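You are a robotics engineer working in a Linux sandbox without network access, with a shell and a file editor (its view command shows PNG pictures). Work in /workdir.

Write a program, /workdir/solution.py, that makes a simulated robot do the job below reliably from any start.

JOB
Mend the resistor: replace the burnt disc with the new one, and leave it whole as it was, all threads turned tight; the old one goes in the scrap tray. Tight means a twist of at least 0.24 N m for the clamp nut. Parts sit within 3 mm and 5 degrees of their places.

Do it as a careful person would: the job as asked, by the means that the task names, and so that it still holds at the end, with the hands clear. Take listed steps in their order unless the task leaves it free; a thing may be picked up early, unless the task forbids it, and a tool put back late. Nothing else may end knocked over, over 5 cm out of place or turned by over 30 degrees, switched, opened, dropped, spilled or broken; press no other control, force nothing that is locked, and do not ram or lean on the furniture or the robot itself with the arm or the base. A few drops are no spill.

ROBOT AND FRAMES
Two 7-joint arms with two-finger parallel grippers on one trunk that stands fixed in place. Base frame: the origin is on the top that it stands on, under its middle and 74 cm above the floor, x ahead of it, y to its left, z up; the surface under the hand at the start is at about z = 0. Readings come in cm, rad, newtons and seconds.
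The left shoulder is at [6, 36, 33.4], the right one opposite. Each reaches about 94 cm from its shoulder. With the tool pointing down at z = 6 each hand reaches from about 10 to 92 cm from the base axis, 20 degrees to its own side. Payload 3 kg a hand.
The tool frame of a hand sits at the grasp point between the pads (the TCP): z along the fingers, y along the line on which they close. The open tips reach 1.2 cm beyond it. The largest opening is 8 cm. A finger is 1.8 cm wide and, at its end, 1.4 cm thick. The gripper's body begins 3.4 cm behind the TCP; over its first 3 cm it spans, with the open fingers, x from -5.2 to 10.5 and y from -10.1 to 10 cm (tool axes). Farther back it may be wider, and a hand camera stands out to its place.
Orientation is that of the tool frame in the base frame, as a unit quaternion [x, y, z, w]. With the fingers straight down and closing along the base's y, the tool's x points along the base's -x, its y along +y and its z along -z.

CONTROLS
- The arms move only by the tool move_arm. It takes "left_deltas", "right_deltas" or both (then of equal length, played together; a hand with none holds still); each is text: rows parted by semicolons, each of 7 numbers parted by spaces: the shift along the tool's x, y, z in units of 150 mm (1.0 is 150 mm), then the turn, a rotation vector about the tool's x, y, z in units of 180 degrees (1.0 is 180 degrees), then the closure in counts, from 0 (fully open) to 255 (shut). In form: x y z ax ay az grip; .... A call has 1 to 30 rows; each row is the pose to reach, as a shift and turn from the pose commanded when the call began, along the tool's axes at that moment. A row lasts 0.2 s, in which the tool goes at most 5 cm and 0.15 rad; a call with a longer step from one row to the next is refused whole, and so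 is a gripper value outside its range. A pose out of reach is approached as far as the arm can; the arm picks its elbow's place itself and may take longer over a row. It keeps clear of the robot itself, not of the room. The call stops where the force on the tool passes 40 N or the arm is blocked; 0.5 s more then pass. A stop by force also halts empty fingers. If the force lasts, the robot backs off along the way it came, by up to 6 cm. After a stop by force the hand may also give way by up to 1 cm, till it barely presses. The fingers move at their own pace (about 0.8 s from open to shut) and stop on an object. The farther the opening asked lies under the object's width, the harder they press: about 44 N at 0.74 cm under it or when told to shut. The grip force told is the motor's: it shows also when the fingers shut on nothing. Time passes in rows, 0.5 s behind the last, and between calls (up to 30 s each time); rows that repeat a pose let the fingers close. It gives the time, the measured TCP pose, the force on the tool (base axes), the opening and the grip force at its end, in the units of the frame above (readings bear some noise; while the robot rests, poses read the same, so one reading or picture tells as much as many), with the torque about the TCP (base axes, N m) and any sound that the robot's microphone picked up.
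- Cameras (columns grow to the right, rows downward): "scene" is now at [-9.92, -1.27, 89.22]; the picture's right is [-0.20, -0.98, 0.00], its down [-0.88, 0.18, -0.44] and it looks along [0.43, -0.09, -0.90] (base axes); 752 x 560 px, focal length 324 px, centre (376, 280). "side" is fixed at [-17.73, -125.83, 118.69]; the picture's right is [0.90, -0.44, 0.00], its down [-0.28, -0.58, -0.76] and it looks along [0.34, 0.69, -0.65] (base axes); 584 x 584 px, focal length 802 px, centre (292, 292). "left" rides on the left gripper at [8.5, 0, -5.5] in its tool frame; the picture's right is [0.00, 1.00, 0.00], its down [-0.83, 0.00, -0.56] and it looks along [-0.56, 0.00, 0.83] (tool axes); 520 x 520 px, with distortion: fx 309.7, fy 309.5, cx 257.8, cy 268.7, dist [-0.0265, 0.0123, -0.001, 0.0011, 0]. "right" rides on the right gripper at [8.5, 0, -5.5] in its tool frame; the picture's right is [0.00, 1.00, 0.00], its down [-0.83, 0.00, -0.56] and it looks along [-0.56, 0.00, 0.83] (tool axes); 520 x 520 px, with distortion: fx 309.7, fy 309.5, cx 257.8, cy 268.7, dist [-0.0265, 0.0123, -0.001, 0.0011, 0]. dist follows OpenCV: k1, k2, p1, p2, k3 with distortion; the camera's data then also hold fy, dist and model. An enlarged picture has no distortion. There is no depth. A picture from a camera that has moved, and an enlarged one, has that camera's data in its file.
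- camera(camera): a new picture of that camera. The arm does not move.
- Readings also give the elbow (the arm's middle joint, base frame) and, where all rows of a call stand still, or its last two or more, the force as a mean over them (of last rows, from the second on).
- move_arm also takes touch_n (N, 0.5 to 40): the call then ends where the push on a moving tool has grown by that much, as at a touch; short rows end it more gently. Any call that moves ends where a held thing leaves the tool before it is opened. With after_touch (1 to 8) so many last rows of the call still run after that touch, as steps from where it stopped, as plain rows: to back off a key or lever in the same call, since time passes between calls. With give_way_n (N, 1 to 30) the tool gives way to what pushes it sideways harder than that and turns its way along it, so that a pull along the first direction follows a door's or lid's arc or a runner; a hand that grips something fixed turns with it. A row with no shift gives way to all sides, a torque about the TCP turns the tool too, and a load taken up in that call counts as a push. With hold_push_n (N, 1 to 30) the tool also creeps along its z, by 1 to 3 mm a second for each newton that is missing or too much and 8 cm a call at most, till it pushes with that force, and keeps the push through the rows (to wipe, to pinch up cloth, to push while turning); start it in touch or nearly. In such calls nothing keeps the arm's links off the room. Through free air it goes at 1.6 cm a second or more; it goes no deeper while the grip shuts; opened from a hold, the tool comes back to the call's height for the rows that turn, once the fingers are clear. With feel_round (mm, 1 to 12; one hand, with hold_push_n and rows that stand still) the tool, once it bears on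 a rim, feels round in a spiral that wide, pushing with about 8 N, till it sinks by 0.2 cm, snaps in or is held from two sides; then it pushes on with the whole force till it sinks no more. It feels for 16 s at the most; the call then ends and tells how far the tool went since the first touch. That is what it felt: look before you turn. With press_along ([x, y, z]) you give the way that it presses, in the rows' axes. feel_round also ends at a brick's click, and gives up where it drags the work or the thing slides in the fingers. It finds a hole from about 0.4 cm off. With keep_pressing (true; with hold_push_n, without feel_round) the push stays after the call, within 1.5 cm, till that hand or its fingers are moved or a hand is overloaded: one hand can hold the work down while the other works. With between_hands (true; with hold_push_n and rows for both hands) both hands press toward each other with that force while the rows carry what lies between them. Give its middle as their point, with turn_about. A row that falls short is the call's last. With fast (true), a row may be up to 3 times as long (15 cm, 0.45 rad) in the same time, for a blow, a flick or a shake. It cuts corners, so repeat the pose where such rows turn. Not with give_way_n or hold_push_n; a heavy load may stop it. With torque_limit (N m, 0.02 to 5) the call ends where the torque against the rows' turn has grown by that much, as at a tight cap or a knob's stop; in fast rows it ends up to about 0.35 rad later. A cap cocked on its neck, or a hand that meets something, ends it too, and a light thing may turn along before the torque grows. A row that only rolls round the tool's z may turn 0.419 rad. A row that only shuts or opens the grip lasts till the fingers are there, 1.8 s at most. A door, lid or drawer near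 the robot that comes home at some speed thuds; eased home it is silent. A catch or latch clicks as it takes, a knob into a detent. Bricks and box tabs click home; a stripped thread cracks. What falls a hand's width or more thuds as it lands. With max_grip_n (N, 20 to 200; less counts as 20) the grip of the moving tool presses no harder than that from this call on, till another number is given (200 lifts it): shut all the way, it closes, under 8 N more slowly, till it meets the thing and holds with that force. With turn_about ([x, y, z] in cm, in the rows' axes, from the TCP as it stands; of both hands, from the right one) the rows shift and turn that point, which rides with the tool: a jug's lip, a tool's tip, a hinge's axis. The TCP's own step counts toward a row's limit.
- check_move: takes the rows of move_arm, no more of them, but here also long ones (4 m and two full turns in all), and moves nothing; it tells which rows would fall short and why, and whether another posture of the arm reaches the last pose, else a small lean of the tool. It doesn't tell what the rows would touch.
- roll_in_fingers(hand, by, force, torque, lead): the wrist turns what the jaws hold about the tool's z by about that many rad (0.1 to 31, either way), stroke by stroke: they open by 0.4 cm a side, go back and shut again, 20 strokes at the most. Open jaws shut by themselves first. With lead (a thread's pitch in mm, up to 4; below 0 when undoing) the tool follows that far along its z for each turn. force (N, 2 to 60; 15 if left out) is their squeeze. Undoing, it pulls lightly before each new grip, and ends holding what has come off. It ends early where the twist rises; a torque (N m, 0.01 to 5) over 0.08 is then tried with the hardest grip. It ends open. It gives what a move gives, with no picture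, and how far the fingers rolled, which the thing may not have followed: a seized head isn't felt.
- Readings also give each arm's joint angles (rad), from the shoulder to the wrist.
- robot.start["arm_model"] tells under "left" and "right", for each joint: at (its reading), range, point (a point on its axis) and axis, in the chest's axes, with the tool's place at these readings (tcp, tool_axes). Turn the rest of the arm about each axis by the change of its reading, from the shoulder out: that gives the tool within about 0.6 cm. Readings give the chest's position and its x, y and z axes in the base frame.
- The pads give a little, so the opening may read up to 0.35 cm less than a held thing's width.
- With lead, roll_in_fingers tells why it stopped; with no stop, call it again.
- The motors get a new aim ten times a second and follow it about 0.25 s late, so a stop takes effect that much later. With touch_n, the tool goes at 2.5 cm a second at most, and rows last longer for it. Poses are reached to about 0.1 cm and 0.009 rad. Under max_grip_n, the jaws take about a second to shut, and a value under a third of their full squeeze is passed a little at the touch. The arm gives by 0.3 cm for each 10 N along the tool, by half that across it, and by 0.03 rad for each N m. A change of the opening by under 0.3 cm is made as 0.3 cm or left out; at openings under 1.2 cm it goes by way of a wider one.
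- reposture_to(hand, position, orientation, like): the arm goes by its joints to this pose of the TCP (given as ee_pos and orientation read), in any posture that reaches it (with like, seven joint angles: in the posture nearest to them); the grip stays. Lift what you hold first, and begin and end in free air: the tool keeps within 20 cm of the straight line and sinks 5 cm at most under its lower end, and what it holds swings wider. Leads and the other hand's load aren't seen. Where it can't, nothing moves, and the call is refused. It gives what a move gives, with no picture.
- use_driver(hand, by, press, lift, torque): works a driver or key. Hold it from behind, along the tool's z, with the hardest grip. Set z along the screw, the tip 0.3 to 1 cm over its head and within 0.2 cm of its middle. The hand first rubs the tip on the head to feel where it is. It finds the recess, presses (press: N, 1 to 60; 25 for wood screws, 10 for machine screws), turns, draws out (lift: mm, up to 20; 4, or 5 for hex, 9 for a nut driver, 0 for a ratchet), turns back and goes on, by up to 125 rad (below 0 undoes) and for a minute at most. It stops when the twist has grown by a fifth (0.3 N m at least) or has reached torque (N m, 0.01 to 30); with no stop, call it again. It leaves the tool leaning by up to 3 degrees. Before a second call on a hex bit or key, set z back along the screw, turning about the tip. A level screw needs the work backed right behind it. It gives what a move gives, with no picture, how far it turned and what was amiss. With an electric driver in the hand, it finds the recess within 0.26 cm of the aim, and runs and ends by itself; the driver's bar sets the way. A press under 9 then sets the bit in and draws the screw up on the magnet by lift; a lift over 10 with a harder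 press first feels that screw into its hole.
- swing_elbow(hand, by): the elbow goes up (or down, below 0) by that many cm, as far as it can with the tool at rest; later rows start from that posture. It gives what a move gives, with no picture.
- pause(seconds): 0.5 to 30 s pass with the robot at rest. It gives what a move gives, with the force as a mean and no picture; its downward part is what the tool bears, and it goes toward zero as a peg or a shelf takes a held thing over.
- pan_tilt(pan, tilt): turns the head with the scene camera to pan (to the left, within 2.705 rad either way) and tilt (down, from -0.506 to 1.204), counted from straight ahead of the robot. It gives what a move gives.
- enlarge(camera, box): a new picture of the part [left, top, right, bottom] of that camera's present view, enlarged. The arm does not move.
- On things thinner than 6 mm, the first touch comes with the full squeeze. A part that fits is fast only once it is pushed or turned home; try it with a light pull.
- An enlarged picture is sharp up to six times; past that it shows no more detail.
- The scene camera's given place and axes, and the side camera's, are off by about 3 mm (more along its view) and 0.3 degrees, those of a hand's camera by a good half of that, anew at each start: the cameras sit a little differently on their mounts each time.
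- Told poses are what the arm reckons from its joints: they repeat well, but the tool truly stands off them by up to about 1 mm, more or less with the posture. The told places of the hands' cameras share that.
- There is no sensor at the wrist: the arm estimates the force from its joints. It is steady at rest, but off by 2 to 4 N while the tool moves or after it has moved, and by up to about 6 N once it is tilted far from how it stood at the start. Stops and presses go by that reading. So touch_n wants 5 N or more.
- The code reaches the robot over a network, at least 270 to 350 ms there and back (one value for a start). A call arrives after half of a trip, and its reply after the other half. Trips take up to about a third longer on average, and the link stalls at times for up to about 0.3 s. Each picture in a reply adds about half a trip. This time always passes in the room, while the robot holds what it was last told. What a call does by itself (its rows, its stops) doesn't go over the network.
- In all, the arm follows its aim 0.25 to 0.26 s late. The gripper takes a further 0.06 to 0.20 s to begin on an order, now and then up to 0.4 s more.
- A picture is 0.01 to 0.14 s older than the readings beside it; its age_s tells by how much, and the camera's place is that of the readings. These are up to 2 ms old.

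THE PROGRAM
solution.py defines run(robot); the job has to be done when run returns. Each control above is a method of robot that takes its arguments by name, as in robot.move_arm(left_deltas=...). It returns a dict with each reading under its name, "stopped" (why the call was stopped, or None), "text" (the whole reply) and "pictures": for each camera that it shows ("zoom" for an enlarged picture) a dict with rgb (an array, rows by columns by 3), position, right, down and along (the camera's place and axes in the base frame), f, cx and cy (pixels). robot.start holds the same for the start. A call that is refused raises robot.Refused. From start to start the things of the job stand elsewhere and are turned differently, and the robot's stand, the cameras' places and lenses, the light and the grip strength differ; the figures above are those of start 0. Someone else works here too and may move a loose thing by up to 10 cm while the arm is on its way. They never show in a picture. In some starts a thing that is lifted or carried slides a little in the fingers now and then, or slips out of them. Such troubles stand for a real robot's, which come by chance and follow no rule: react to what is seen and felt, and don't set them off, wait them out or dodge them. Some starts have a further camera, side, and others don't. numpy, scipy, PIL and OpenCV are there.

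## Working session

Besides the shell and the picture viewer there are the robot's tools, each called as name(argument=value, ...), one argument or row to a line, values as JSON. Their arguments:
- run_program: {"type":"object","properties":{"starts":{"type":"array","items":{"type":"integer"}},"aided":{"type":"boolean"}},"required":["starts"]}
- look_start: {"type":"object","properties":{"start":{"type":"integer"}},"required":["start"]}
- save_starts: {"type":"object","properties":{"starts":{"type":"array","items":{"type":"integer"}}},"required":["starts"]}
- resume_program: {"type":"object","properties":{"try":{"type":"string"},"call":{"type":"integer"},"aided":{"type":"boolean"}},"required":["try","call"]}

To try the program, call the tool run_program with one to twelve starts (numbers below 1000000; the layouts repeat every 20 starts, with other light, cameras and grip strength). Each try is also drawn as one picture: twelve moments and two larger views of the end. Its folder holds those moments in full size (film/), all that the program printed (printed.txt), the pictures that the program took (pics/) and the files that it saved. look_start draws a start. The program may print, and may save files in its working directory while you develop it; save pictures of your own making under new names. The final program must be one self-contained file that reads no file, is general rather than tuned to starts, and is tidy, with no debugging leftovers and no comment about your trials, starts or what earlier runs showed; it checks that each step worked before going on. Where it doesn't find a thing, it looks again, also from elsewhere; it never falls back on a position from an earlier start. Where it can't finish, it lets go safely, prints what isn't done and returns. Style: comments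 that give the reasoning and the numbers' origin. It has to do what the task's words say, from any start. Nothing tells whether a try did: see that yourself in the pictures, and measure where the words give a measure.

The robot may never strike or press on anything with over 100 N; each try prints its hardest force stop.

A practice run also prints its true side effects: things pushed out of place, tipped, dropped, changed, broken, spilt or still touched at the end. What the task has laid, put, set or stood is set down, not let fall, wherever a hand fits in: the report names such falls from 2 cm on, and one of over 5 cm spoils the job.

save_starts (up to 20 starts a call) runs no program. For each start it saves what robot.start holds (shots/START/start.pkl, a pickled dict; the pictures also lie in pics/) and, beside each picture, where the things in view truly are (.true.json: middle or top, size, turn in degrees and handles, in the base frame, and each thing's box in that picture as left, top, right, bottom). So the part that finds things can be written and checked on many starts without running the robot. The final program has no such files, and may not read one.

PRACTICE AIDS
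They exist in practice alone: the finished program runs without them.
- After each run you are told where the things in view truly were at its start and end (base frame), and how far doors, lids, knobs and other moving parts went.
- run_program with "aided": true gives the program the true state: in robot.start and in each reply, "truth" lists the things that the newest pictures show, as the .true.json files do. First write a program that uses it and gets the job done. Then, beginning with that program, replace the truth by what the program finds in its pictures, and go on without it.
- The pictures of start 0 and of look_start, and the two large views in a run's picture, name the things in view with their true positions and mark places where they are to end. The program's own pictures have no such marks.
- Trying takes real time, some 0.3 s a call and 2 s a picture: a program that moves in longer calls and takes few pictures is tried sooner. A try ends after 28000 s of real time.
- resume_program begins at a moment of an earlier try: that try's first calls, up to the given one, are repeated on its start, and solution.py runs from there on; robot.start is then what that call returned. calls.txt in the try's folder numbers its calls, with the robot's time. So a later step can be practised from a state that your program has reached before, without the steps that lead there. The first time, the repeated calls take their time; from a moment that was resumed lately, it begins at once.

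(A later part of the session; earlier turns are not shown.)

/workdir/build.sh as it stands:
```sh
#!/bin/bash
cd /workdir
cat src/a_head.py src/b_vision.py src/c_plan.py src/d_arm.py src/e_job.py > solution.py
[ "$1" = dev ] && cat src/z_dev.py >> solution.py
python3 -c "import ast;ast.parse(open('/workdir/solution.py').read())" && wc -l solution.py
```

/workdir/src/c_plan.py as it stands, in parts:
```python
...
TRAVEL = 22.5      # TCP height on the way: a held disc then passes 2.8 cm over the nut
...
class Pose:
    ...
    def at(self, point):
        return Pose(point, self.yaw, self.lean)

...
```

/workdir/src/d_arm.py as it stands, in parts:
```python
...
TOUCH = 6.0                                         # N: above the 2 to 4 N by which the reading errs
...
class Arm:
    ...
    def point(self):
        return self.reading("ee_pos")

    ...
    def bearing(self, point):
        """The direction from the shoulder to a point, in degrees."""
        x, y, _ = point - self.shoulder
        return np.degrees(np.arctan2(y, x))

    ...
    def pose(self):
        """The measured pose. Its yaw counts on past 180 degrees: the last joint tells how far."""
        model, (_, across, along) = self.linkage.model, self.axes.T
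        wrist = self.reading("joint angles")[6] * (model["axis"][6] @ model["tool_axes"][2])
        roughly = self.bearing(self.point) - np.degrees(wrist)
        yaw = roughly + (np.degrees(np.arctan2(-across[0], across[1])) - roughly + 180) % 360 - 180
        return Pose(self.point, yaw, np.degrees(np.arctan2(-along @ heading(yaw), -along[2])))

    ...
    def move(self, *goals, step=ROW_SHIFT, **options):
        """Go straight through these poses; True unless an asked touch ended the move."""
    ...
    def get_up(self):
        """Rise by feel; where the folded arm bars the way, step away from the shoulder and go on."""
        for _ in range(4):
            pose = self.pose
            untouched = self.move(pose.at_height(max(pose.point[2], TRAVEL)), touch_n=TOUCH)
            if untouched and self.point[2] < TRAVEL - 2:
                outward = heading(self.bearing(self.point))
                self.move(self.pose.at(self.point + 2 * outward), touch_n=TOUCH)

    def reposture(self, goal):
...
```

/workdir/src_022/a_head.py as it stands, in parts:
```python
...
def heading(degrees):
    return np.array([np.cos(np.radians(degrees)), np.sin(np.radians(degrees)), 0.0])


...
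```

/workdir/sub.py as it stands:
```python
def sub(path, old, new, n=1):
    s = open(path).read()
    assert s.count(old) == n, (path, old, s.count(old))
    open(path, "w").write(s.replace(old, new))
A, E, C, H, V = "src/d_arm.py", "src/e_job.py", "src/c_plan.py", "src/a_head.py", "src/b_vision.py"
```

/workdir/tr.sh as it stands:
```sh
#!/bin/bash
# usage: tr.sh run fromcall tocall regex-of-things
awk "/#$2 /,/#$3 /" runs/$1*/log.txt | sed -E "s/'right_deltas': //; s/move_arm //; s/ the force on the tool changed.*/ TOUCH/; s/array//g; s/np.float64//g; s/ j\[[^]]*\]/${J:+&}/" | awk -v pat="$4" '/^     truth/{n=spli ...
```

```bash
cd /workdir && cut -c1-230 runs/023_start11/log.txt | grep -v truth; ./build.sh dev
```

```text
PRINT Pose(point=array([ 33.17, -34.75,   9.7 ]), yaw=np.float64(109.88355124583677), lean=np.float64(30.02304422555311))
go_home()
  #1 check_move {'right_deltas': '11 rows'} right hand would fall short: row 1, 2, 3, 4, 5, 6, 7, 8, 9, 10, 11 (row 1: the arm would meet the robot's body; short by 11.2 cm and 0.0 rad; another 
  #2 272.0 move_arm {'right_deltas': '3 rows', 'touch_n': 6.0} p[33.21, -34.78, 11.18] F[-1.5, 0.4, 0.3] Tz -0.17 w5.83 j[ 0.72 -0.28 -0.59  3.03 -1.3   0.7  -0.59]  
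  #3 273.7 move_arm {'right_deltas': '1 rows', 'touch_n': 6.0} p[35.19, -34.66, 11.16] F[-1.8, 0.7, 0.6] Tz -0.14 w5.83 j[ 0.73 -0.22 -0.59  2.97 -1.28  0.67 -0.61]  
  #4 279.2 move_arm {'right_deltas': '3 rows', 'touch_n': 6.0} p[35.14, -34.74, 22.6] F[-2.1, 1.0, 0.0] Tz -0.31 w5.83 j[ 0.73 -0.74 -0.47  2.99 -0.98  1.11 -0.96]  
  #5 280.3 move_arm {'right_deltas': '1 rows', 'touch_n': 6.0} p[35.14, -34.73, 22.57] F[-2.1, 1.1, 0.1] Tz -0.31 w5.83 j[ 0.73 -0.73 -0.47  2.99 -0.98  1.11 -0.96]  
  #6 281.5 move_arm {'right_deltas': '1 rows', 'touch_n': 6.0} p[35.14, -34.73, 22.57] F[-2.1, 1.0, 0.1] Tz -0.31 w5.83 j[ 0.73 -0.73 -0.47  2.99 -0.98  1.11 -0.96]  
  #7 284.0 reposture_to {'hand': 'right', 'position': [36.0, -54.0, 44.0], 'like': [0.012, -0.342, 0.003, 2.292, -0.002, 1.192, 0.016], 'orientation': [0.0, 1.0, 0.0, 6.123233995736766e-17]} p[35.96, -53.98, 43.96] F[-1.2, -0.5, -
PRINT Pose(point=array([ 35.96, -53.98,  43.96]), yaw=np.float64(-0.11527964450124273), lean=np.float64(0.22953254519046185))
1343 solution.py
```

```bash
cd /workdir && python3 - <<'EOF'
from sub import *
sub(A, '''            if untouched and self.point[2] < TRAVEL - 2:
                outward = heading(self.bearing(self.point))
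                self.move(self.pose.at(self.point + 2 * outward), touch_n=TOUCH)
''', '''            if self.point[2] > TRAVEL - 2:
                return
            if untouched:
                self.move(self.pose.at(self.point + 2 * heading(self.bearing(self.point))), touch_n=TOUCH)
''')
EOF
./build.sh dev
```

```text
1344 solution.py
```

run_program(
  starts=[19,11,9,14,15,16],
  aided=true,
)

```text
start 19: the program ran to its end; ended at 528 s after 273 calls; force stops 0; side effects: none; picture: runs/024_start19/film.png
truly, at the start (base frame, cm): blue disc middle [21.0, 4.5, 6.1], turned -90.0 degrees; cooling fin middle [21.0, 4.5, 7.9], turned -90.0 degrees; new disc middle [23.0, 32.2, 1.5], turned -32.0 degrees; cooling fin middle [21.0, 4.5, 11.5], turned -90.0 degrees; blue disc middle [21.0, 4.5, 13.3], turned -90.0 degrees; brass pressure plate middle [21.0, 4.5, 15.0], turned -90.0 degrees; clamp nut middle [21.0, 4.5, 16.5], turned -90.0 degrees; burnt disc middle [21.0, 4.5, 9.7], turned -90.0 degrees; pulse scrap top [23.0, -24.5, 0.4], turned -90.0 degrees; leaflet middle [51.5, 6.4, 13.3], turned -90.0 degrees; spares dish middle [23.0, 32.2, 0.8], turned -122.0 degrees
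truly, at the end (base frame, cm): blue disc middle [20.9, 4.5, 6.1], turned -102.0 degrees; cooling fin middle [20.9, 4.5, 7.9], turned -102.0 degrees; new disc middle [20.8, 4.5, 9.7], turned -43.0 degrees; cooling fin middle [20.8, 4.4, 11.5], turned -86.0 degrees; blue disc middle [20.8, 4.4, 13.3], turned -41.0 degrees; brass pressure plate middle [20.8, 4.5, 15.0], turned -102.0 degrees; clamp nut middle [20.9, 4.5, 16.5], turned -20.0 degrees; burnt disc middle [22.8, -24.4, 1.5], turned -180.0 degrees; pulse scrap top [23.0, -24.5, 0.4], turned -90.0 degrees
#267 t=515 audit (nut, foot) before [[-6.0], [-89.0]] after a free 22 degree turn [[-20.0], [-101.0]]
#273 t=528 The resistor is mended, and the burnt disc is in the scrap tray.
#273 t=528 end

start 11: the program ran to its end; ended at 528 s after 260 calls; force stops 0; side effects: none; picture: runs/024_start11/film.png
truly, at the start (base frame, cm): blue disc middle [31.0, -5.5, 6.1], turned -90.0 degrees; cooling fin middle [31.0, -5.5, 7.9], turned -90.0 degrees; new disc middle [19.9, 21.0, 1.5], turned -28.0 degrees; cooling fin middle [31.0, -5.5, 11.5], turned -90.0 degrees; blue disc middle [31.0, -5.5, 13.3], turned -90.0 degrees; brass pressure plate middle [31.0, -5.5, 15.0], turned -90.0 degrees; clamp nut middle [31.0, -5.5, 16.5], turned -90.0 degrees; burnt disc middle [31.0, -5.5, 9.7], turned -90.0 degrees; pulse scrap top [33.0, -34.5, 0.4], turned -90.0 degrees; leaflet middle [54.9, -16.6, 13.3], turned -100.0 degrees; scrap tray middle [33.0, -34.5, 1.5], turned -90.0 degrees
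truly, at the end (base frame, cm): blue disc middle [30.9, -5.4, 6.1], turned -90.0 degrees; cooling fin middle [30.9, -5.5, 7.9], turned -77.0 degrees; new disc middle [30.9, -5.5, 9.7], turned -33.0 degrees; cooling fin middle [30.9, -5.5, 11.5], turned -102.0 degrees; blue disc middle [30.9, -5.4, 13.3], turned -123.0 degrees; brass pressure plate middle [31.0, -5.5, 15.0], turned 69.0 degrees; clamp nut middle [30.9, -5.4, 16.5], turned -149.0 degrees; burnt disc middle [32.6, -34.5, 1.5], turned -42.0 degrees; pulse scrap top [33.0, -34.5, 0.4], turned -90.0 degrees
#254 t=516 audit (nut, foot) before [[-148.0], [-90.0]] after a free 22 degree turn [[-149.0], [-90.0]]
#260 t=528 The resistor is mended, and the burnt disc is in the scrap tray.
#260 t=528 end

start 9: the program ran to its end; ended at 578 s after 317 calls; force stops 0; side effects: none; picture: runs/024_start9/film.png
truly, at the start (base frame, cm): blue disc middle [26.0, -0.5, 6.1], turned -90.0 degrees; cooling fin middle [26.0, -0.5, 7.9], turned -90.0 degrees; new disc middle [26.5, 19.7, 1.5], turned -20.0 degrees; cooling fin middle [26.0, -0.5, 11.5], turned -90.0 degrees; blue disc middle [26.0, -0.5, 13.3], turned -90.0 degrees; brass pressure plate middle [26.0, -0.5, 15.0], turned -90.0 degrees; clamp nut middle [26.0, -0.5, 16.5], turned -90.0 degrees; burnt disc middle [26.0, -0.5, 9.7], turned -90.0 degrees; pulse scrap top [28.0, -29.5, 0.4], turned -90.0 degrees; leaflet middle [49.9, -11.1, 13.3], turned -89.0 degrees
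truly, at the end (base frame, cm): blue disc middle [26.0, -0.6, 6.1], turned -94.0 degrees; cooling fin middle [26.0, -0.6, 7.9], turned -94.0 degrees; new disc middle [25.9, -0.6, 9.7], turned -25.0 degrees; cooling fin middle [26.0, -0.6, 11.5], turned -95.0 degrees; blue disc middle [26.0, -0.6, 13.3], turned -87.0 degrees; brass pressure plate middle [25.9, -0.6, 15.0], turned -173.0 degrees; clamp nut middle [25.9, -0.6, 16.5], turned 150.0 degrees; burnt disc middle [27.8, -29.8, 1.5], turned -180.0 degrees; pulse scrap top [28.0, -29.5, 0.4], turned -90.0 degrees
#193 t=329 Setback: the fingers did not get round the top disc.
#203 t=348 Setback: the top disc is not where it was.
#311 t=566 audit (nut, foot) before [[154.0], [-90.0]] after a free 22 degree turn [[150.0], [-94.0]]
#317 t=578 The resistor is mended, and the burnt disc is in the scrap tray.
#317 t=578 end

start 14: the program ran to its end; ended at 563 s after 284 calls; force stops 0; side effects: none; picture: runs/024_start14/film.png
truly, at the start (base frame, cm): blue disc middle [31.0, -0.5, 6.1], turned -90.0 degrees; cooling fin middle [31.0, -0.5, 7.9], turned -90.0 degrees; new disc middle [22.6, 25.6, 1.5], turned 32.0 degrees; cooling fin middle [31.0, -0.5, 11.5], turned -90.0 degrees; blue disc middle [31.0, -0.5, 13.3], turned -90.0 degrees; brass pressure plate middle [31.0, -0.5, 15.0], turned -90.0 degrees; clamp nut middle [31.0, -0.5, 16.5], turned -90.0 degrees; burnt disc middle [31.0, -0.5, 9.7], turned -90.0 degrees; pulse scrap top [33.0, -29.5, 0.4], turned -90.0 degrees; leaflet middle [54.6, -0.1, 13.3], turned -78.0 degrees
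truly, at the end (base frame, cm): blue disc middle [30.9, -0.5, 6.1], turned -106.0 degrees; cooling fin middle [30.9, -0.5, 7.9], turned -107.0 degrees; new disc middle [30.9, -0.5, 9.7], turned 24.0 degrees; cooling fin middle [30.9, -0.5, 11.5], turned 19.0 degrees; blue disc middle [30.9, -0.5, 13.3], turned -97.0 degrees; brass pressure plate middle [30.9, -0.5, 15.0], turned 145.0 degrees; clamp nut middle [30.9, -0.5, 16.5], turned 109.0 degrees; burnt disc middle [32.9, -29.9, 1.5], turned -172.0 degrees; pulse scrap top [33.0, -29.5, 0.4], turned -90.0 degrees
#134 t=262 Setback: the fingers did not get round the new disc.
#278 t=550 audit (nut, foot) before [[118.0], [-99.0]] after a free 22 degree turn [[109.0], [-106.0]]
#284 t=563 The resistor is mended, and the burnt disc is in the scrap tray.
#284 t=563 end

start 15: the program ran to its end; ended at 504 s after 260 calls; force stops 0; side effects: none; picture: runs/024_start15/film.png
truly, at the start (base frame, cm): blue disc middle [31.0, -0.5, 6.1], turned -90.0 degrees; cooling fin middle [31.0, -0.5, 7.9], turned -90.0 degrees; new disc middle [41.3, 26.5, 1.5], turned -1.0 degrees; cooling fin middle [31.0, -0.5, 11.5], turned -90.0 degrees; blue disc middle [31.0, -0.5, 13.3], turned -90.0 degrees; brass pressure plate middle [31.0, -0.5, 15.0], turned -90.0 degrees; clamp nut middle [31.0, -0.5, 16.5], turned -90.0 degrees; burnt disc middle [31.0, -0.5, 9.7], turned -90.0 degrees; pulse scrap top [33.0, -29.5, 0.4], turned -90.0 degrees; leaflet middle [61.9, -7.2, 13.3], turned -89.0 degrees; spares dish middle [41.3, 26.5, 0.8], turned -91.0 degrees; scrap tray middle [33.0, -29.5, 1.5], turned -90.0 degrees
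truly, at the end (base frame, cm): blue disc middle [30.9, -0.5, 6.1], turned -94.0 degrees; cooling fin middle [30.9, -0.5, 7.9], turned -94.0 degrees; new disc middle [30.9, -0.5, 9.7], turned -5.0 degrees; cooling fin middle [30.9, -0.5, 11.5], turned -49.0 degrees; blue disc middle [30.9, -0.5, 13.3], turned -79.0 degrees; brass pressure plate middle [30.9, -0.5, 15.0], turned 162.0 degrees; clamp nut middle [30.9, -0.5, 16.5], turned 122.0 degrees; burnt disc middle [33.1, -29.4, 1.5], turned -149.0 degrees; pulse scrap top [33.0, -29.5, 0.4], turned -90.0 degrees
#254 t=492 audit (nut, foot) before [[139.0], [-94.0]] after a free 22 degree turn [[122.0], [-94.0]]
#260 t=504 The resistor is mended, and the burnt disc is in the scrap tray.
#260 t=504 end

start 16: the program ran to its end; ended at 529 s after 270 calls; force stops 0; side effects: none; picture: runs/024_start16/film.png
truly, at the start (base frame, cm): blue disc middle [31.0, -5.5, 6.1], turned -90.0 degrees; cooling fin middle [31.0, -5.5, 7.9], turned -90.0 degrees; new disc middle [30.1, 22.1, 1.5], turned 31.0 degrees; cooling fin middle [31.0, -5.5, 11.5], turned -90.0 degrees; blue disc middle [31.0, -5.5, 13.3], turned -90.0 degrees; brass pressure plate middle [31.0, -5.5, 15.0], turned -90.0 degrees; clamp nut middle [31.0, -5.5, 16.5], turned -90.0 degrees; burnt disc middle [31.0, -5.5, 9.7], turned -90.0 degrees; pulse scrap top [33.0, -34.5, 0.4], turned -90.0 degrees; leaflet middle [59.5, -9.2, 13.3], turned -91.0 degrees; scrap tray middle [33.0, -34.5, 1.5], turned -90.0 degrees; resistor foot middle [31.0, -5.5, 8.5], turned -90.0 degrees; spares dish middle [30.1, 22.1, 0.8], turned -59.0 degrees
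truly, at the end (base frame, cm): blue disc middle [30.9, -5.5, 6.1], turned -90.0 degrees; cooling fin middle [30.9, -5.5, 7.9], turned -90.0 degrees; new disc middle [30.9, -5.6, 9.7], turned 29.0 degrees; cooling fin middle [30.9, -5.6, 11.5], turned -5.0 degrees; blue disc middle [30.9, -5.6, 13.3], turned -90.0 degrees; brass pressure plate middle [30.9, -5.6, 15.0], turned -100.0 degrees; clamp nut middle [30.9, -5.5, 16.5], turned -4.0 degrees; burnt disc middle [33.0, -34.6, 1.5], turned -134.0 degrees; pulse scrap top [33.0, -34.5, 0.4], turned -90.0 degrees
#264 t=516 audit (nut, foot) before [[2.0], [-89.0]] after a free 22 degree turn [[-4.0], [-90.0]]
#270 t=529 The resistor is mended, and the burnt disc is in the scrap tray.
#270 t=529 end
```

```bash
cd /workdir && for s in 15 16 11; do echo == $s; awk '/^tighten/,0' runs/024_start$s/log.txt | tail -75 > /tmp/x.txt; mkdir -p /tmp/r/runs/x; sed -E "s/'right_deltas': //; s/move_arm //; s/ j\[[^]]*\]//" /tmp/x.txt | awk '/^     truth/{n=split(substr($0,11),a,";"); s=""; for(i=1;i<=n;i++) if (a[i] ~ /clamp nut|6.1\]/) s=s ";" a[i]; if (s!="" && s!=last) print "        T" s; last=s; next} {print}' | cut -c1-220 | tail -48; done
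```

```text
== 15
        T; blue disc [30.9, -0.5, 6.1] -94.0 t0; clamp nut [30.9, -0.5, 16.6] 92.0 t0
  #236 451.5 {'1 rows'} p[30.95, -0.56, 17.43] F[-0.7, -0.3, -0.4] Tz 0.07 w4.19  
  #237 453.3 {'1 rows'} p[30.91, -0.54, 17.42] F[-0.4, 0.0, -0.6] Tz 0.04 w3.18  
  #238 455.7 {'8 rows', 'torque_limit': 0.5} p[30.92, -0.52, 17.36] F[0.3, 0.0, 0.5] Tz 0.1 w3.18  
        T; blue disc [30.9, -0.5, 6.1] -94.0 t0; clamp nut [30.9, -0.5, 16.6] -68.0 t0
   stroke -> False
stroke(140.0, 0.5, True)
  #239 458.4 {'8 rows'} p[30.93, -0.5, 17.33] F[1.2, 0.6, 0.3] Tz -0.14 w4.19  
        T; blue disc [30.9, -0.5, 6.1] -94.0 t0; clamp nut [30.9, -0.5, 16.6] -67.0 t0
  #240 459.4 {'1 rows'} p[31.05, -0.5, 17.35] F[1.6, 0.6, 1.0] Tz -0.05 w4.19  
  #241 461.1 {'1 rows'} p[30.99, -0.44, 17.37] F[-1.2, 1.6, 1.7] Tz -0.04 w3.33  
        T; blue disc [30.9, -0.5, 6.1] -94.0 t0; clamp nut [30.9, -0.5, 16.6] -68.0 t0
  #242 471.0 {'30 rows', 'torque_limit': 0.5, 'hold_push_n': 15.0} p[30.95, -0.62, 17.27] F[0.7, 0.3, 0.1] Tz 0.02 w3.33 stopped in row 30 (right hand): the torque grew by the amount asked; the commanded pose is now the 
        T; blue disc [30.9, -0.5, 6.1] -94.0 t0; clamp nut [30.9, -0.5, 16.5] 160.0 t0
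  #243 472.1 {'1 rows'} p[30.95, -0.62, 17.27] F[1.0, 1.2, 0.5] Tz 0.06 w3.33  
   stroke -> True
stroke(25.0, 0.75)
  #244 474.5 {'7 rows'} p[30.97, -0.6, 17.25] F[-0.5, -0.1, 0.2] Tz 0.12 w4.22  
  #245 475.6 {'1 rows'} p[31.0, -0.53, 17.28] F[0.8, 0.5, 1.2] Tz -0.03 w4.22  
  #246 477.0 {'1 rows'} p[30.95, -0.5, 17.27] F[0.5, 0.6, 1.9] Tz 0.06 w3.23  
  #247 480.3 {'10 rows', 'torque_limit': 0.75, 'hold_push_n': 15.0} p[31.05, -0.46, 17.25] F[-2.2, -5.7, 16.8] Tz 0.42 w3.18  
        T; blue disc [30.9, -0.5, 6.1] -94.0 t0; clamp nut [30.9, -0.5, 16.5] 140.0 t0
  #248 481.4 {'1 rows'} p[31.05, -0.46, 17.25] F[0.8, -0.8, 3.3] Tz 0.33 w3.18  
        T; blue disc [30.9, -0.5, 6.1] -94.0 t0; clamp nut [30.9, -0.5, 16.5] 139.0 t0
   stroke -> True
  #249 482.6 {'1 rows'} p[30.92, -0.44, 17.14] F[-0.7, 0.2, 1.5] Tz -0.04 w4.69  
  #250 483.9 {'2 rows'} p[30.96, -0.51, 22.54] F[1.8, -0.7, -1.4] Tz 0.11 w4.69  
shows_on_rod(Kind(radius=1.66, height=1.9, drums=((1.0, 0.0, 0.5), (1.66, 0.5, 1.9)), rings=((1.66, 0.5), (1.66, 1.9), (0.41, 1.9)), colour='dark', hold=1.65), 15.6)
  #251 enlarge {'camera': 'right', 'box': [155, 168, 361, 374]} 
     fits [([30.93, -0.535, 15.614], np.float64(0.97)), ([31.033, -0.471, 15.779], np.float64(0.96))]
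   shows_on_rod -> True
AUDIT begins
pose_at_rod(clamp nut, 15.6)
   pose_at_rod -> Pose(point=array([30.98, -0.48, 17.25]), yaw=np.float64(236.88266360506634), lean=0.0)
  #252 487.4 {'4 rows', 'touch_n': 6} p[31.04, -0.46, 17.28] F[0.5, -0.5, 0.3] Tz 0.17 w4.69  
  #253 488.8 {'1 rows'} p[31.0, -0.44, 17.24] F[-2.3, 0.5, 0.7] Tz 0.34 w3.3  
  #254 491.5 {'9 rows'} p[31.04, -0.44, 17.24] F[-0.6, -1.1, 0.4] Tz 0.54 w3.33  
        T; blue disc [30.9, -0.5, 6.1] -94.0 t0; clamp nut [30.9, -0.5, 16.5] 122.0 t0
PRINT audit (nut, foot) before [[139.0], [-94.0]] after a free 22 degree turn [[122.0], [-94.0]]
  #255 492.9 {'1 rows'} p[31.04, -0.44, 17.23] F[-1.3, -0.8, 0.1] Tz 0.07 w4.72  
  #256 494.2 {'2 rows'} p[31.04, -0.48, 22.55] F[-0.2, 0.3, 0.2] Tz -0.01 w4.72  
go_home()
  #257 check_move {'11 rows'} every row is in reach
  #258 500.0 {'23 rows'} p[34.87, -42.59, 39.29] F[1.9, 1.1, -0.8] Tz 0.24 w4.72  
  #259 502.2 {'7 rows'} p[36.0, -53.98, 44.02] F[1.3, 0.2, 0.9] Tz 0.04 w4.72  
  #260 504.1 reposture_to {'hand': 'right', 'position': [36.0, -54.0, 44.0], 'like': [0.106, -0.141, 0.099, 2.147, 0.016, 1.134, 0.199], 'orientation': [0.0, 1.0, 0.0, 6.123233995736766e-17]} p[36.01, -54.02, 44.04] F[-0
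PRINT The resistor is mended, and the burnt disc is in the scrap tray.
PRINT end
== 16
  #245 482.0 {'1 rows'} p[30.79, -5.55, 17.22] F[1.0, 1.7, -0.2] Tz 0.04 w4.27  
  #246 484.7 {'1 rows'} p[30.79, -5.55, 17.21] F[0.6, 1.6, -0.2] Tz -0.08 w3.24  
  #247 487.5 {'10 rows', 'torque_limit': 0.75, 'hold_push_n': 15.0} p[30.87, -5.49, 17.15] F[-5.1, -2.7, 13.7] Tz 0.35 w3.17  
        T; blue disc [30.9, -5.5, 6.1] -88.0 t0; clamp nut [30.9, -5.5, 16.5] 28.0 t0
  #248 488.6 {'1 rows'} p[30.87, -5.49, 17.15] F[-2.1, 0.8, 3.5] Tz 0.36 w3.17  
   stroke -> False
stroke(140.0, 0.5, True)
  #249 490.9 {'3 rows'} p[30.82, -5.55, 16.91] F[0.1, 1.2, -1.7] Tz 0.01 w4.27  
        T; blue disc [30.9, -5.5, 6.1] -89.0 t0; clamp nut [30.9, -5.5, 16.5] 27.0 t0
  #250 492.7 {'1 rows'} p[30.86, -5.54, 17.23] F[0.1, 0.2, -1.6] Tz -0.07 w4.27  
  #251 494.7 {'1 rows'} p[30.82, -5.51, 17.23] F[1.0, 0.3, -1.4] Tz -0.04 w3.29  
  #252 497.2 {'30 rows', 'torque_limit': 0.5, 'hold_push_n': 15.0} p[30.78, -5.52, 17.22] F[0.9, -0.8, -1.1] Tz -0.24 w3.29 stopped in row 7 (right hand): the torque grew by the amount asked; the commanded pose is now th
        T; blue disc [30.9, -5.5, 6.1] -89.0 t0; clamp nut [30.9, -5.5, 16.5] 20.0 t0
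  #253 498.3 {'1 rows'} p[30.78, -5.53, 17.22] F[0.7, -0.6, -1.1] Tz -0.17 w3.26  
   stroke -> True
stroke(25.0, 0.75)
  #254 499.8 {'2 rows'} p[30.8, -5.54, 17.22] F[0.1, 0.1, -1.2] Tz -0.02 w4.27  
  #255 500.9 {'1 rows'} p[30.78, -5.53, 17.22] F[0.4, 0.0, -1.1] Tz -0.02 w4.27  
  #256 502.1 {'1 rows'} p[30.82, -5.46, 17.22] F[1.7, 0.9, -1.0] Tz 0.14 w3.19  
  #257 505.5 {'10 rows', 'torque_limit': 0.75, 'hold_push_n': 15.0} p[30.82, -5.48, 17.2] F[0.1, 0.9, -0.4] Tz 0.12 w3.19 stopped in row 9 (right hand): the torque grew by the amount asked; the commanded pose is now the 
        T; blue disc [30.9, -5.5, 6.1] -89.0 t0; clamp nut [30.9, -5.5, 16.5] 3.0 t0
  #258 506.6 {'1 rows'} p[30.82, -5.48, 17.2] F[-1.0, 0.8, 0.3] Tz 0.39 w3.17  
        T; blue disc [30.9, -5.5, 6.1] -89.0 t0; clamp nut [30.9, -5.5, 16.5] 2.0 t0
   stroke -> True
  #259 507.9 {'1 rows'} p[30.83, -5.47, 17.2] F[0.6, 1.1, -1.1] Tz 0.23 w4.68  
  #260 509.1 {'2 rows'} p[30.8, -5.51, 22.53] F[2.0, 1.0, -1.0] Tz -0.12 w4.68  
shows_on_rod(Kind(radius=1.66, height=1.9, drums=((1.0, 0.0, 0.5), (1.66, 0.5, 1.9)), rings=((1.66, 0.5), (1.66, 1.9), (0.41, 1.9)), colour='dark', hold=1.65), 15.6)
  #261 enlarge {'camera': 'right', 'box': [155, 170, 361, 376]} 
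     fits [([30.877, -5.468, 15.683], np.float64(0.96)), ([30.822, -5.506, 15.577], np.float64(0.95))]
   shows_on_rod -> True
AUDIT begins
pose_at_rod(clamp nut, 15.6)
   pose_at_rod -> Pose(point=array([30.83, -5.5 , 17.25]), yaw=np.float64(232.85279127065562), lean=0.0)
  #262 512.6 {'3 rows', 'touch_n': 6} p[30.9, -5.45, 17.23] F[-0.1, 1.4, 0.3] Tz 0.03 w4.68  
  #263 513.9 {'1 rows'} p[30.88, -5.44, 17.25] F[-0.3, 1.0, 1.2] Tz 0.16 w3.31  
  #264 516.5 {'9 rows'} p[30.89, -5.44, 17.24] F[-0.2, -0.4, 0.6] Tz 0.28 w3.17  
        T; blue disc [30.8, -5.5, 6.1] -90.0 t0; clamp nut [30.8, -5.5, 16.5] -4.0 t0
PRINT audit (nut, foot) before [[2.0], [-89.0]] after a free 22 degree turn [[-4.0], [-90.0]]
  #265 517.8 {'1 rows'} p[30.91, -5.44, 17.23] F[0.5, 0.2, -0.1] Tz 0.08 w4.68  
        T; blue disc [30.9, -5.5, 6.1] -90.0 t0; clamp nut [30.9, -5.5, 16.5] -4.0 t0
  #266 519.2 {'2 rows'} p[30.81, -5.52, 22.47] F[0.3, -0.1, -1.2] Tz -0.02 w4.68  
go_home()
  #267 check_move {'11 rows'} every row is in reach
  #268 525.0 {'23 rows'} p[35.01, -43.6, 39.39] F[0.1, 0.1, -0.2] Tz -0.1 w4.68  
  #269 527.3 {'7 rows'} p[35.97, -54.02, 44.03] F[1.2, -0.2, -1.4] Tz -0.22 w4.68  
  #270 529.1 reposture_to {'hand': 'right', 'position': [36.0, -54.0, 44.0], 'like': [0.035, -0.159, 0.012, 2.234, 0.002, 1.065, 0.045], 'orientation': [0.0, 1.0, 0.0, 6.123233995736766e-17]} p[36.0, -53.99, 43.99] F[-0.
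PRINT The resistor is mended, and the burnt disc is in the scrap tray.
PRINT end
== 11
stroke(159.9918677850563, 0.5, False)
  #235 472.7 {'14 rows'} p[30.88, -5.47, 17.42] F[-2.0, 1.1, -0.6] Tz -0.25 w4.21  
  #236 473.8 {'1 rows'} p[31.01, -5.48, 17.4] F[-2.2, 1.1, -0.6] Tz -0.22 w4.21  
  #237 475.6 {'1 rows'} p[30.92, -5.43, 17.42] F[-4.3, 2.4, -0.4] Tz -0.21 w3.31  
  #238 478.1 {'8 rows', 'torque_limit': 0.5} p[30.86, -5.54, 17.37] F[-5.4, -0.9, 1.0] Tz -0.1 w3.31  
        T; blue disc [30.8, -5.5, 6.1] -89.0 t0; clamp nut [30.9, -5.5, 16.6] 20.0 t0
   stroke -> False
stroke(140.0, 0.5, True)
  #239 482.0 {'9 rows'} p[30.91, -5.51, 17.34] F[-1.9, 1.0, 0.0] Tz -0.32 w4.21  
        T; blue disc [30.8, -5.5, 6.1] -89.0 t0; clamp nut [30.8, -5.5, 16.6] 20.0 t0
  #240 483.1 {'1 rows'} p[30.92, -5.53, 17.32] F[-1.6, 1.0, 0.0] Tz -0.28 w4.21  
  #241 485.0 {'1 rows'} p[30.87, -5.49, 17.33] F[-5.2, 1.5, 0.7] Tz -0.28 w3.2  
        T; blue disc [30.8, -5.5, 6.1] -89.0 t0; clamp nut [30.9, -5.5, 16.6] 20.0 t0
  #242 493.5 {'30 rows', 'torque_limit': 0.5, 'hold_push_n': 15.0} p[30.94, -5.41, 17.24] F[-4.2, -1.1, 16.1] Tz 0.17 w3.2  
        T; blue disc [30.9, -5.4, 6.1] -90.0 t0; clamp nut [30.9, -5.4, 16.5] -124.0 t0
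  #243 494.6 {'1 rows'} p[30.94, -5.41, 17.24] F[-0.6, 4.2, 2.9] Tz 0.03 w3.2  
   stroke -> True
stroke(25.0, 0.75)
  #244 497.3 {'8 rows'} p[30.98, -5.46, 17.18] F[-1.6, -0.3, 0.7] Tz -0.21 w4.18  
  #245 498.4 {'1 rows'} p[30.9, -5.47, 17.25] F[-1.6, -0.2, 0.0] Tz -0.19 w4.18  
  #246 500.2 {'1 rows'} p[30.91, -5.48, 17.24] F[-0.9, 2.6, 0.0] Tz -0.21 w3.2  
  #247 503.9 {'10 rows', 'torque_limit': 0.75, 'hold_push_n': 15.0} p[30.9, -5.46, 17.21] F[-5.6, -1.6, 14.7] Tz 0.39 w3.2  
        T; blue disc [30.9, -5.4, 6.1] -90.0 t0; clamp nut [30.9, -5.4, 16.5] -148.0 t0
  #248 504.9 {'1 rows'} p[30.91, -5.46, 17.21] F[-3.0, 2.3, 3.7] Tz 0.36 w3.2  
   stroke -> True
  #249 506.6 {'1 rows'} p[30.91, -5.47, 17.2] F[-2.0, 0.6, -0.5] Tz -0.16 w4.72  
  #250 507.8 {'2 rows'} p[30.94, -5.53, 22.38] F[-1.5, 0.5, 0.6] Tz -0.31 w4.72  
shows_on_rod(Kind(radius=1.66, height=1.9, drums=((1.0, 0.0, 0.5), (1.66, 0.5, 1.9)), rings=((1.66, 0.5), (1.66, 1.9), (0.41, 1.9)), colour='dark', hold=1.65), 15.6)
  #251 enlarge {'camera': 'right', 'box': [153, 170, 361, 378]} 
     fits [([30.996, -5.416, 15.699], np.float64(0.99)), ([30.926, -5.44, 15.584], np.float64(0.97))]
   shows_on_rod -> True
AUDIT begins
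pose_at_rod(clamp nut, 15.6)
   pose_at_rod -> Pose(point=array([30.94, -5.49, 17.25]), yaw=np.float64(232.73588016652116), lean=0.0)
  #252 511.3 {'4 rows', 'touch_n': 6} p[30.92, -5.48, 17.15] F[-1.6, 0.3, 0.1] Tz -0.03 w4.72  
  #253 513.3 {'1 rows'} p[30.91, -5.47, 17.15] F[-0.6, -0.4, 0.8] Tz -0.05 w3.31  
  #254 515.9 {'9 rows'} p[30.9, -5.46, 17.15] F[-0.6, 0.2, 0.6] Tz 0.33 w3.2  
        T; blue disc [30.9, -5.4, 6.1] -90.0 t0; clamp nut [30.9, -5.4, 16.5] -149.0 t0
PRINT audit (nut, foot) before [[-148.0], [-90.0]] after a free 22 degree turn [[-149.0], [-90.0]]
  #255 517.2 {'1 rows'} p[30.91, -5.48, 17.15] F[-1.1, 1.0, 0.7] Tz -0.14 w4.68  
  #256 518.6 {'2 rows'} p[30.95, -5.49, 22.66] F[-1.5, 0.6, 1.0] Tz -0.15 w4.68  
go_home()
  #257 check_move {'11 rows'} every row is in reach
  #258 524.4 {'23 rows'} p[35.02, -43.63, 39.27] F[-2.1, 0.3, -0.4] Tz -0.3 w4.68  
  #259 526.7 {'7 rows'} p[36.01, -53.96, 43.96] F[-2.6, 2.5, -0.5] Tz -0.24 w4.68  
  #260 528.1 reposture_to {'hand': 'right', 'position': [36.0, -54.0, 44.0], 'like': [0.012, -0.342, 0.003, 2.292, -0.002, 1.192, 0.016], 'orientation': [0.0, 1.0, 0.0, 6.123233995736766e-17]} p[36.01, -54.02, 44.0] F[-2
PRINT The resistor is mended, and the burnt disc is in the scrap tray.
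PRINT end
```

```bash
cd /workdir && W=230 ./tr.sh 024_start9 184 212 "blue disc.*, 1.1|disc.*1.[0-9]\]" | head -70; echo; W=230 ./tr.sh 024_start14 128 146 "new disc"
```

```text
  #184 314.4 {'2 rows', 'touch_n': 8.0} p[26.01, -0.61, 12.5] F[-3.4, -0.6, 3.1] Tz 0.06 w5.32  
        T; blue disc [37.9, 29.5, 1.1] -86.0 t0; burnt disc [27.8, -29.8, 1.5] -180.0 t0
   slide_on -> True
  #185 315.6 {'1 rows'} p[26.1, -0.7, 12.41] F[-1.6, -2.4, 1.7] Tz 0.21 w6.8  
  #186 317.1 {'3 rows'} p[26.15, -0.82, 22.6] F[-2.2, -0.9, 0.1] Tz -0.06 w6.8  
measure_rod()
  #187 enlarge {'camera': 'right', 'box': [183, 266, 333, 415]} 
     fits [([26.0, -0.57, -0.012], (0.89)), ([25.729, -0.525, 0.001], (0.31))]
     refine [25.96, -0.541, -0.0] [0.0, 0.0, 1.0] 0.81
   rod [25.96, -0.541, 0.0]
#187 t=317
bring(top disc, rod)
pick_up(top disc, 0.0)
  #188 check_move {'21 rows'} every row is in reach
  #189 321.5 {'12 rows'} p[38.11, 29.45, 8.97] F[-0.7, 0.0, 0.6] Tz -0.03 w5.81  
locate(top disc)
  #190 enlarge {'camera': 'right', 'box': [170, 172, 353, 355]} 
     fits [([37.947, 29.433, 0.078], (0.98)), ([37.951, 29.427, 0.09], (0.96))]
   -> mat [37.95 29.43  0.  ]
close_on(top disc, Pose(point=([37.95, 29.43,  2.15]), yaw=(119.62438371374648), lean=0.0))
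  #191 323.3 {'1 rows'} p[37.88, 29.35, 8.89] F[-0.8, -0.1, 0.2] Tz 0.05 w5.81  
  #192 326.9 {'2 rows', 'touch_n': 6.0} p[37.91, 29.43, 2.22] F[-0.1, -0.9, 0.4] Tz 0.03 w5.81  
        T; blue disc [46.4, 31.0, 1.1] -86.0 t0; burnt disc [27.8, -29.8, 1.5] -180.0 t0
  #193 328.6 {'1 rows'} p[37.96, 29.43, 2.19] F[-0.3, -0.7, 0.4] Tz -0.08 w0.0  
PRINT Setback: the fingers did not get round the top disc.
free_the_hand()
  #194 330.2 {'1 rows'} p[37.96, 29.43, 2.19] F[-0.4, -0.7, 0.4] Tz -0.07 w6.88  
survey()
go_home()
  #195 check_move {'11 rows'} every row is in reach
  #196 336.1 {'23 rows'} p[36.39, -45.53, 42.08] F[-1.6, -1.3, 1.0] Tz -0.09 w6.88  
  #197 337.5 {'3 rows'} p[36.0, -54.04, 44.0] F[-0.9, 0.0, 0.5] Tz 0.04 w6.88  
  #198 338.8 reposture_to {'hand': 'right', 'position': [36.0, -54.0, 44.0], 'like': [0.098, 0.005, 0.089, 1.871, -0.002, 1.269, 0.183], 'orientation': [0.0, 1.0, 0.0, 6.123233995736766e-17]} p[36.03, -53.99, 43.99] F[-1.3, -0.7, 
  #199 enlarge {'camera': 'scene', 'box': [192, 151, 558, 424]} 
    Solid(centre=([26.7, -0.3,  0. ]), yaw=(-1.0), size=(10.0, 13.0, 1.0), radius=0.0, hollow=False) Solid(centre=([ 28.9, -28.7,   0. ]), yaw=(-90.0), size=(12.0, 13.0, 3.0), radius=0.0, hollow=True) Solid(centre=([27. , 20.2,  0
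#199 t=339
bring(top disc, rod)
pick_up(top disc, 0.0)
  #200 check_move {'21 rows'} every row is in reach
  #201 346.9 {'23 rows'} p[37.91, 29.58, 13.9] F[-0.5, -0.7, 0.0] Tz -0.06 w5.78  
  #202 348.1 {'2 rows'} p[38.02, 29.36, 9.15] F[-1.4, -0.8, 0.3] Tz -0.07 w5.78  
locate(top disc)
  #203 enlarge {'camera': 'right', 'box': [169, 166, 352, 349]} 
     fits [([39.624, 31.232, 0.454], (0.11)), ([40.363, 31.27, -0.231], (0.09))]
PRINT Setback: the top disc is not where it was.
free_the_hand()
  #204 350.2 {'1 rows'} p[38.01, 29.34, 9.16] F[-1.4, -0.9, 0.5] Tz -0.03 w6.88  
survey()
go_home()
  #205 check_move {'11 rows'} every row is in reach
  #206 356.3 {'23 rows'} p[35.68, -54.04, 43.67] F[-1.3, -0.1, 0.7] Tz -0.09 w6.88  
  #207 357.4 {'1 rows'} p[36.07, -54.08, 44.0] F[-1.9, -0.4, -0.3] Tz -0.15 w6.88  
  #208 358.5 reposture_to {'hand': 'right', 'position': [36.0, -54.0, 44.0], 'like': [0.098, 0.005, 0.089, 1.871, -0.002, 1.269, 0.183], 'orientation': [0.0, 1.0, 0.0, 6.123233995736766e-17]} p[36.05, -53.95, 44.01] F[-2.2, 0.2, -
  #209 enlarge {'camera': 'scene', 'box': [192, 151, 558, 424]} 
    Solid(centre=([26.7, -0.3,  0. ]), yaw=(-1.0), size=(10.0, 13.0, 1.0), radius=0.0, hollow=False) Solid(centre=([ 28.9, -28.7,   0. ]), yaw=(-90.0), size=(12.0, 13.0, 3.0), radius=0.0, hollow=True) Solid(centre=([27. , 20.2,  0
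#209 t=358
bring(top disc, rod)
search(top disc)
go_home()
  #210 check_move {'11 rows'} every row is in reach
  #211 362.2 {'3 rows'} p[35.95, -54.1, 43.96] F[-2.0, -0.1, 0.2] Tz 0.03 w6.88  
  #212 363.3 reposture_to {'hand': 'right', 'position': [36.0, -54.0, 44.0], 'like': [0.098, 0.005, 0.089, 1.871, -0.002, 1.269, 0.183], 'orientation': [0.0, 1.0, 0.0, 6.123233995736766e-17]} p[36.03, -54.01, 43.97] F[-1.9, 0.7, -

  #128 253.6 {'2 rows'} p[33.07, -29.75, 9.55] F[-1.8, 0.2, 1.7] Tz -0.02 w5.74  
        T; new disc [22.6, 25.6, 1.5] 32.0 t0
locate(burnt disc)
  #129 enlarge {'camera': 'right', 'box': [174, 246, 342, 414]} 
     fits [([32.906, -29.817, 0.478], (0.97)), ([32.909, -29.812, 0.452], (0.96))]
   -> tray [ 32.91 -29.82   0.4 ]
#129 t=254
bring(new disc, rod)
pick_up(new disc, 37.0)
  #130 check_move {'21 rows'} every row is in reach
  #131 259.7 {'19 rows'} p[22.85, 25.54, 9.17] F[0.3, 1.9, 0.7] Tz -0.13 w5.74  
locate(new disc)
  #132 enlarge {'camera': 'right', 'box': [172, 263, 343, 434]} 
     fits [([22.563, 25.632, 0.428], (1.0)), ([22.566, 25.637, 0.398], (1.0))]
   -> mat [22.56 25.63  0.4 ]
close_on(new disc, Pose(point=([22.56, 25.63,  2.3 ]), yaw=(53.92329619704307), lean=37.0))
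  #133 261.4 {'1 rows'} p[22.89, 25.51, 9.2] F[0.3, 1.5, 0.2] Tz -0.11 w5.74  
  #134 262.5 {'2 rows', 'touch_n': 6.0} p[22.89, 25.53, 9.07] F[0.1, 0.9, 0.7] Tz -0.1 w5.74  
PRINT Setback: the fingers did not get round the new disc.
free_the_hand()
  #135 263.9 {'1 rows'} p[22.89, 25.53, 9.06] F[0.0, 0.9, 0.8] Tz -0.09 w6.86  
survey()
go_home()
  #136 check_move {'11 rows'} every row is in reach
  #137 270.2 {'23 rows'} p[35.88, -53.97, 44.17] F[-0.2, 0.6, -0.3] Tz 0.02 w6.86  
  #138 276.4 reposture_to {'hand': 'right', 'position': [36.0, -54.0, 44.0], 'like': [0.072, -0.339, 0.079, 2.192, 0.028, 1.286, 0.138], 'orientation': [0.0, 1.0, 0.0, 6.123233995736766e-17]} p[36.0, -53.99, 44.04] F[-1.7, 0.0, 0.
  #139 enlarge {'camera': 'scene', 'box': [151, 115, 550, 413]} 
    Solid(centre=([31.7, -0.8,  0. ]), yaw=(-1.0), size=(10.0, 13.0, 1.0), radius=0.0, hollow=False) Solid(centre=([ 33.5, -29.5,   0. ]), yaw=(-89.0), size=(12.0, 13.0, 3.0), radius=0.0, hollow=True) Solid(centre=([22.8, 25.5,  0
#139 t=276
bring(new disc, rod)
pick_up(new disc, 37.0)
  #140 check_move {'21 rows'} every row is in reach
  #141 284.3 {'23 rows'} p[22.35, 25.86, 9.79] F[-0.4, 0.5, 0.7] Tz -0.12 w5.74  
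locate(new disc)
  #142 enlarge {'camera': 'right', 'box': [169, 268, 334, 433]} 
     fits [([22.624, 25.615, 0.296], (1.0)), ([22.616, 25.614, 0.341], (0.99))]
   -> mat [22.62 25.62  0.4 ]
close_on(new disc, Pose(point=([22.62, 25.62,  2.3 ]), yaw=(8.923296197043072), lean=37.0))
  #143 286.0 {'1 rows'} p[22.63, 25.56, 9.78] F[0.4, 0.2, 0.7] Tz -0.18 w5.74  
  #144 290.1 {'2 rows', 'touch_n': 6.0} p[22.61, 25.55, 2.26] F[-0.6, 0.9, -0.4] Tz -0.06 w5.74  
  #145 292.0 {'1 rows'} p[22.68, 25.58, 2.27] F[-0.1, 1.5, 0.3] Tz -0.06 w4.31  
        T; new disc [22.6, 25.6, 1.5] 31.0 t0
mount(new disc)
pose_at_rod(new disc, 8.6)
  #146 check_move {'21 rows'} every row is in reachawk: warning: escape sequence `\]' treated as plain `]'
```

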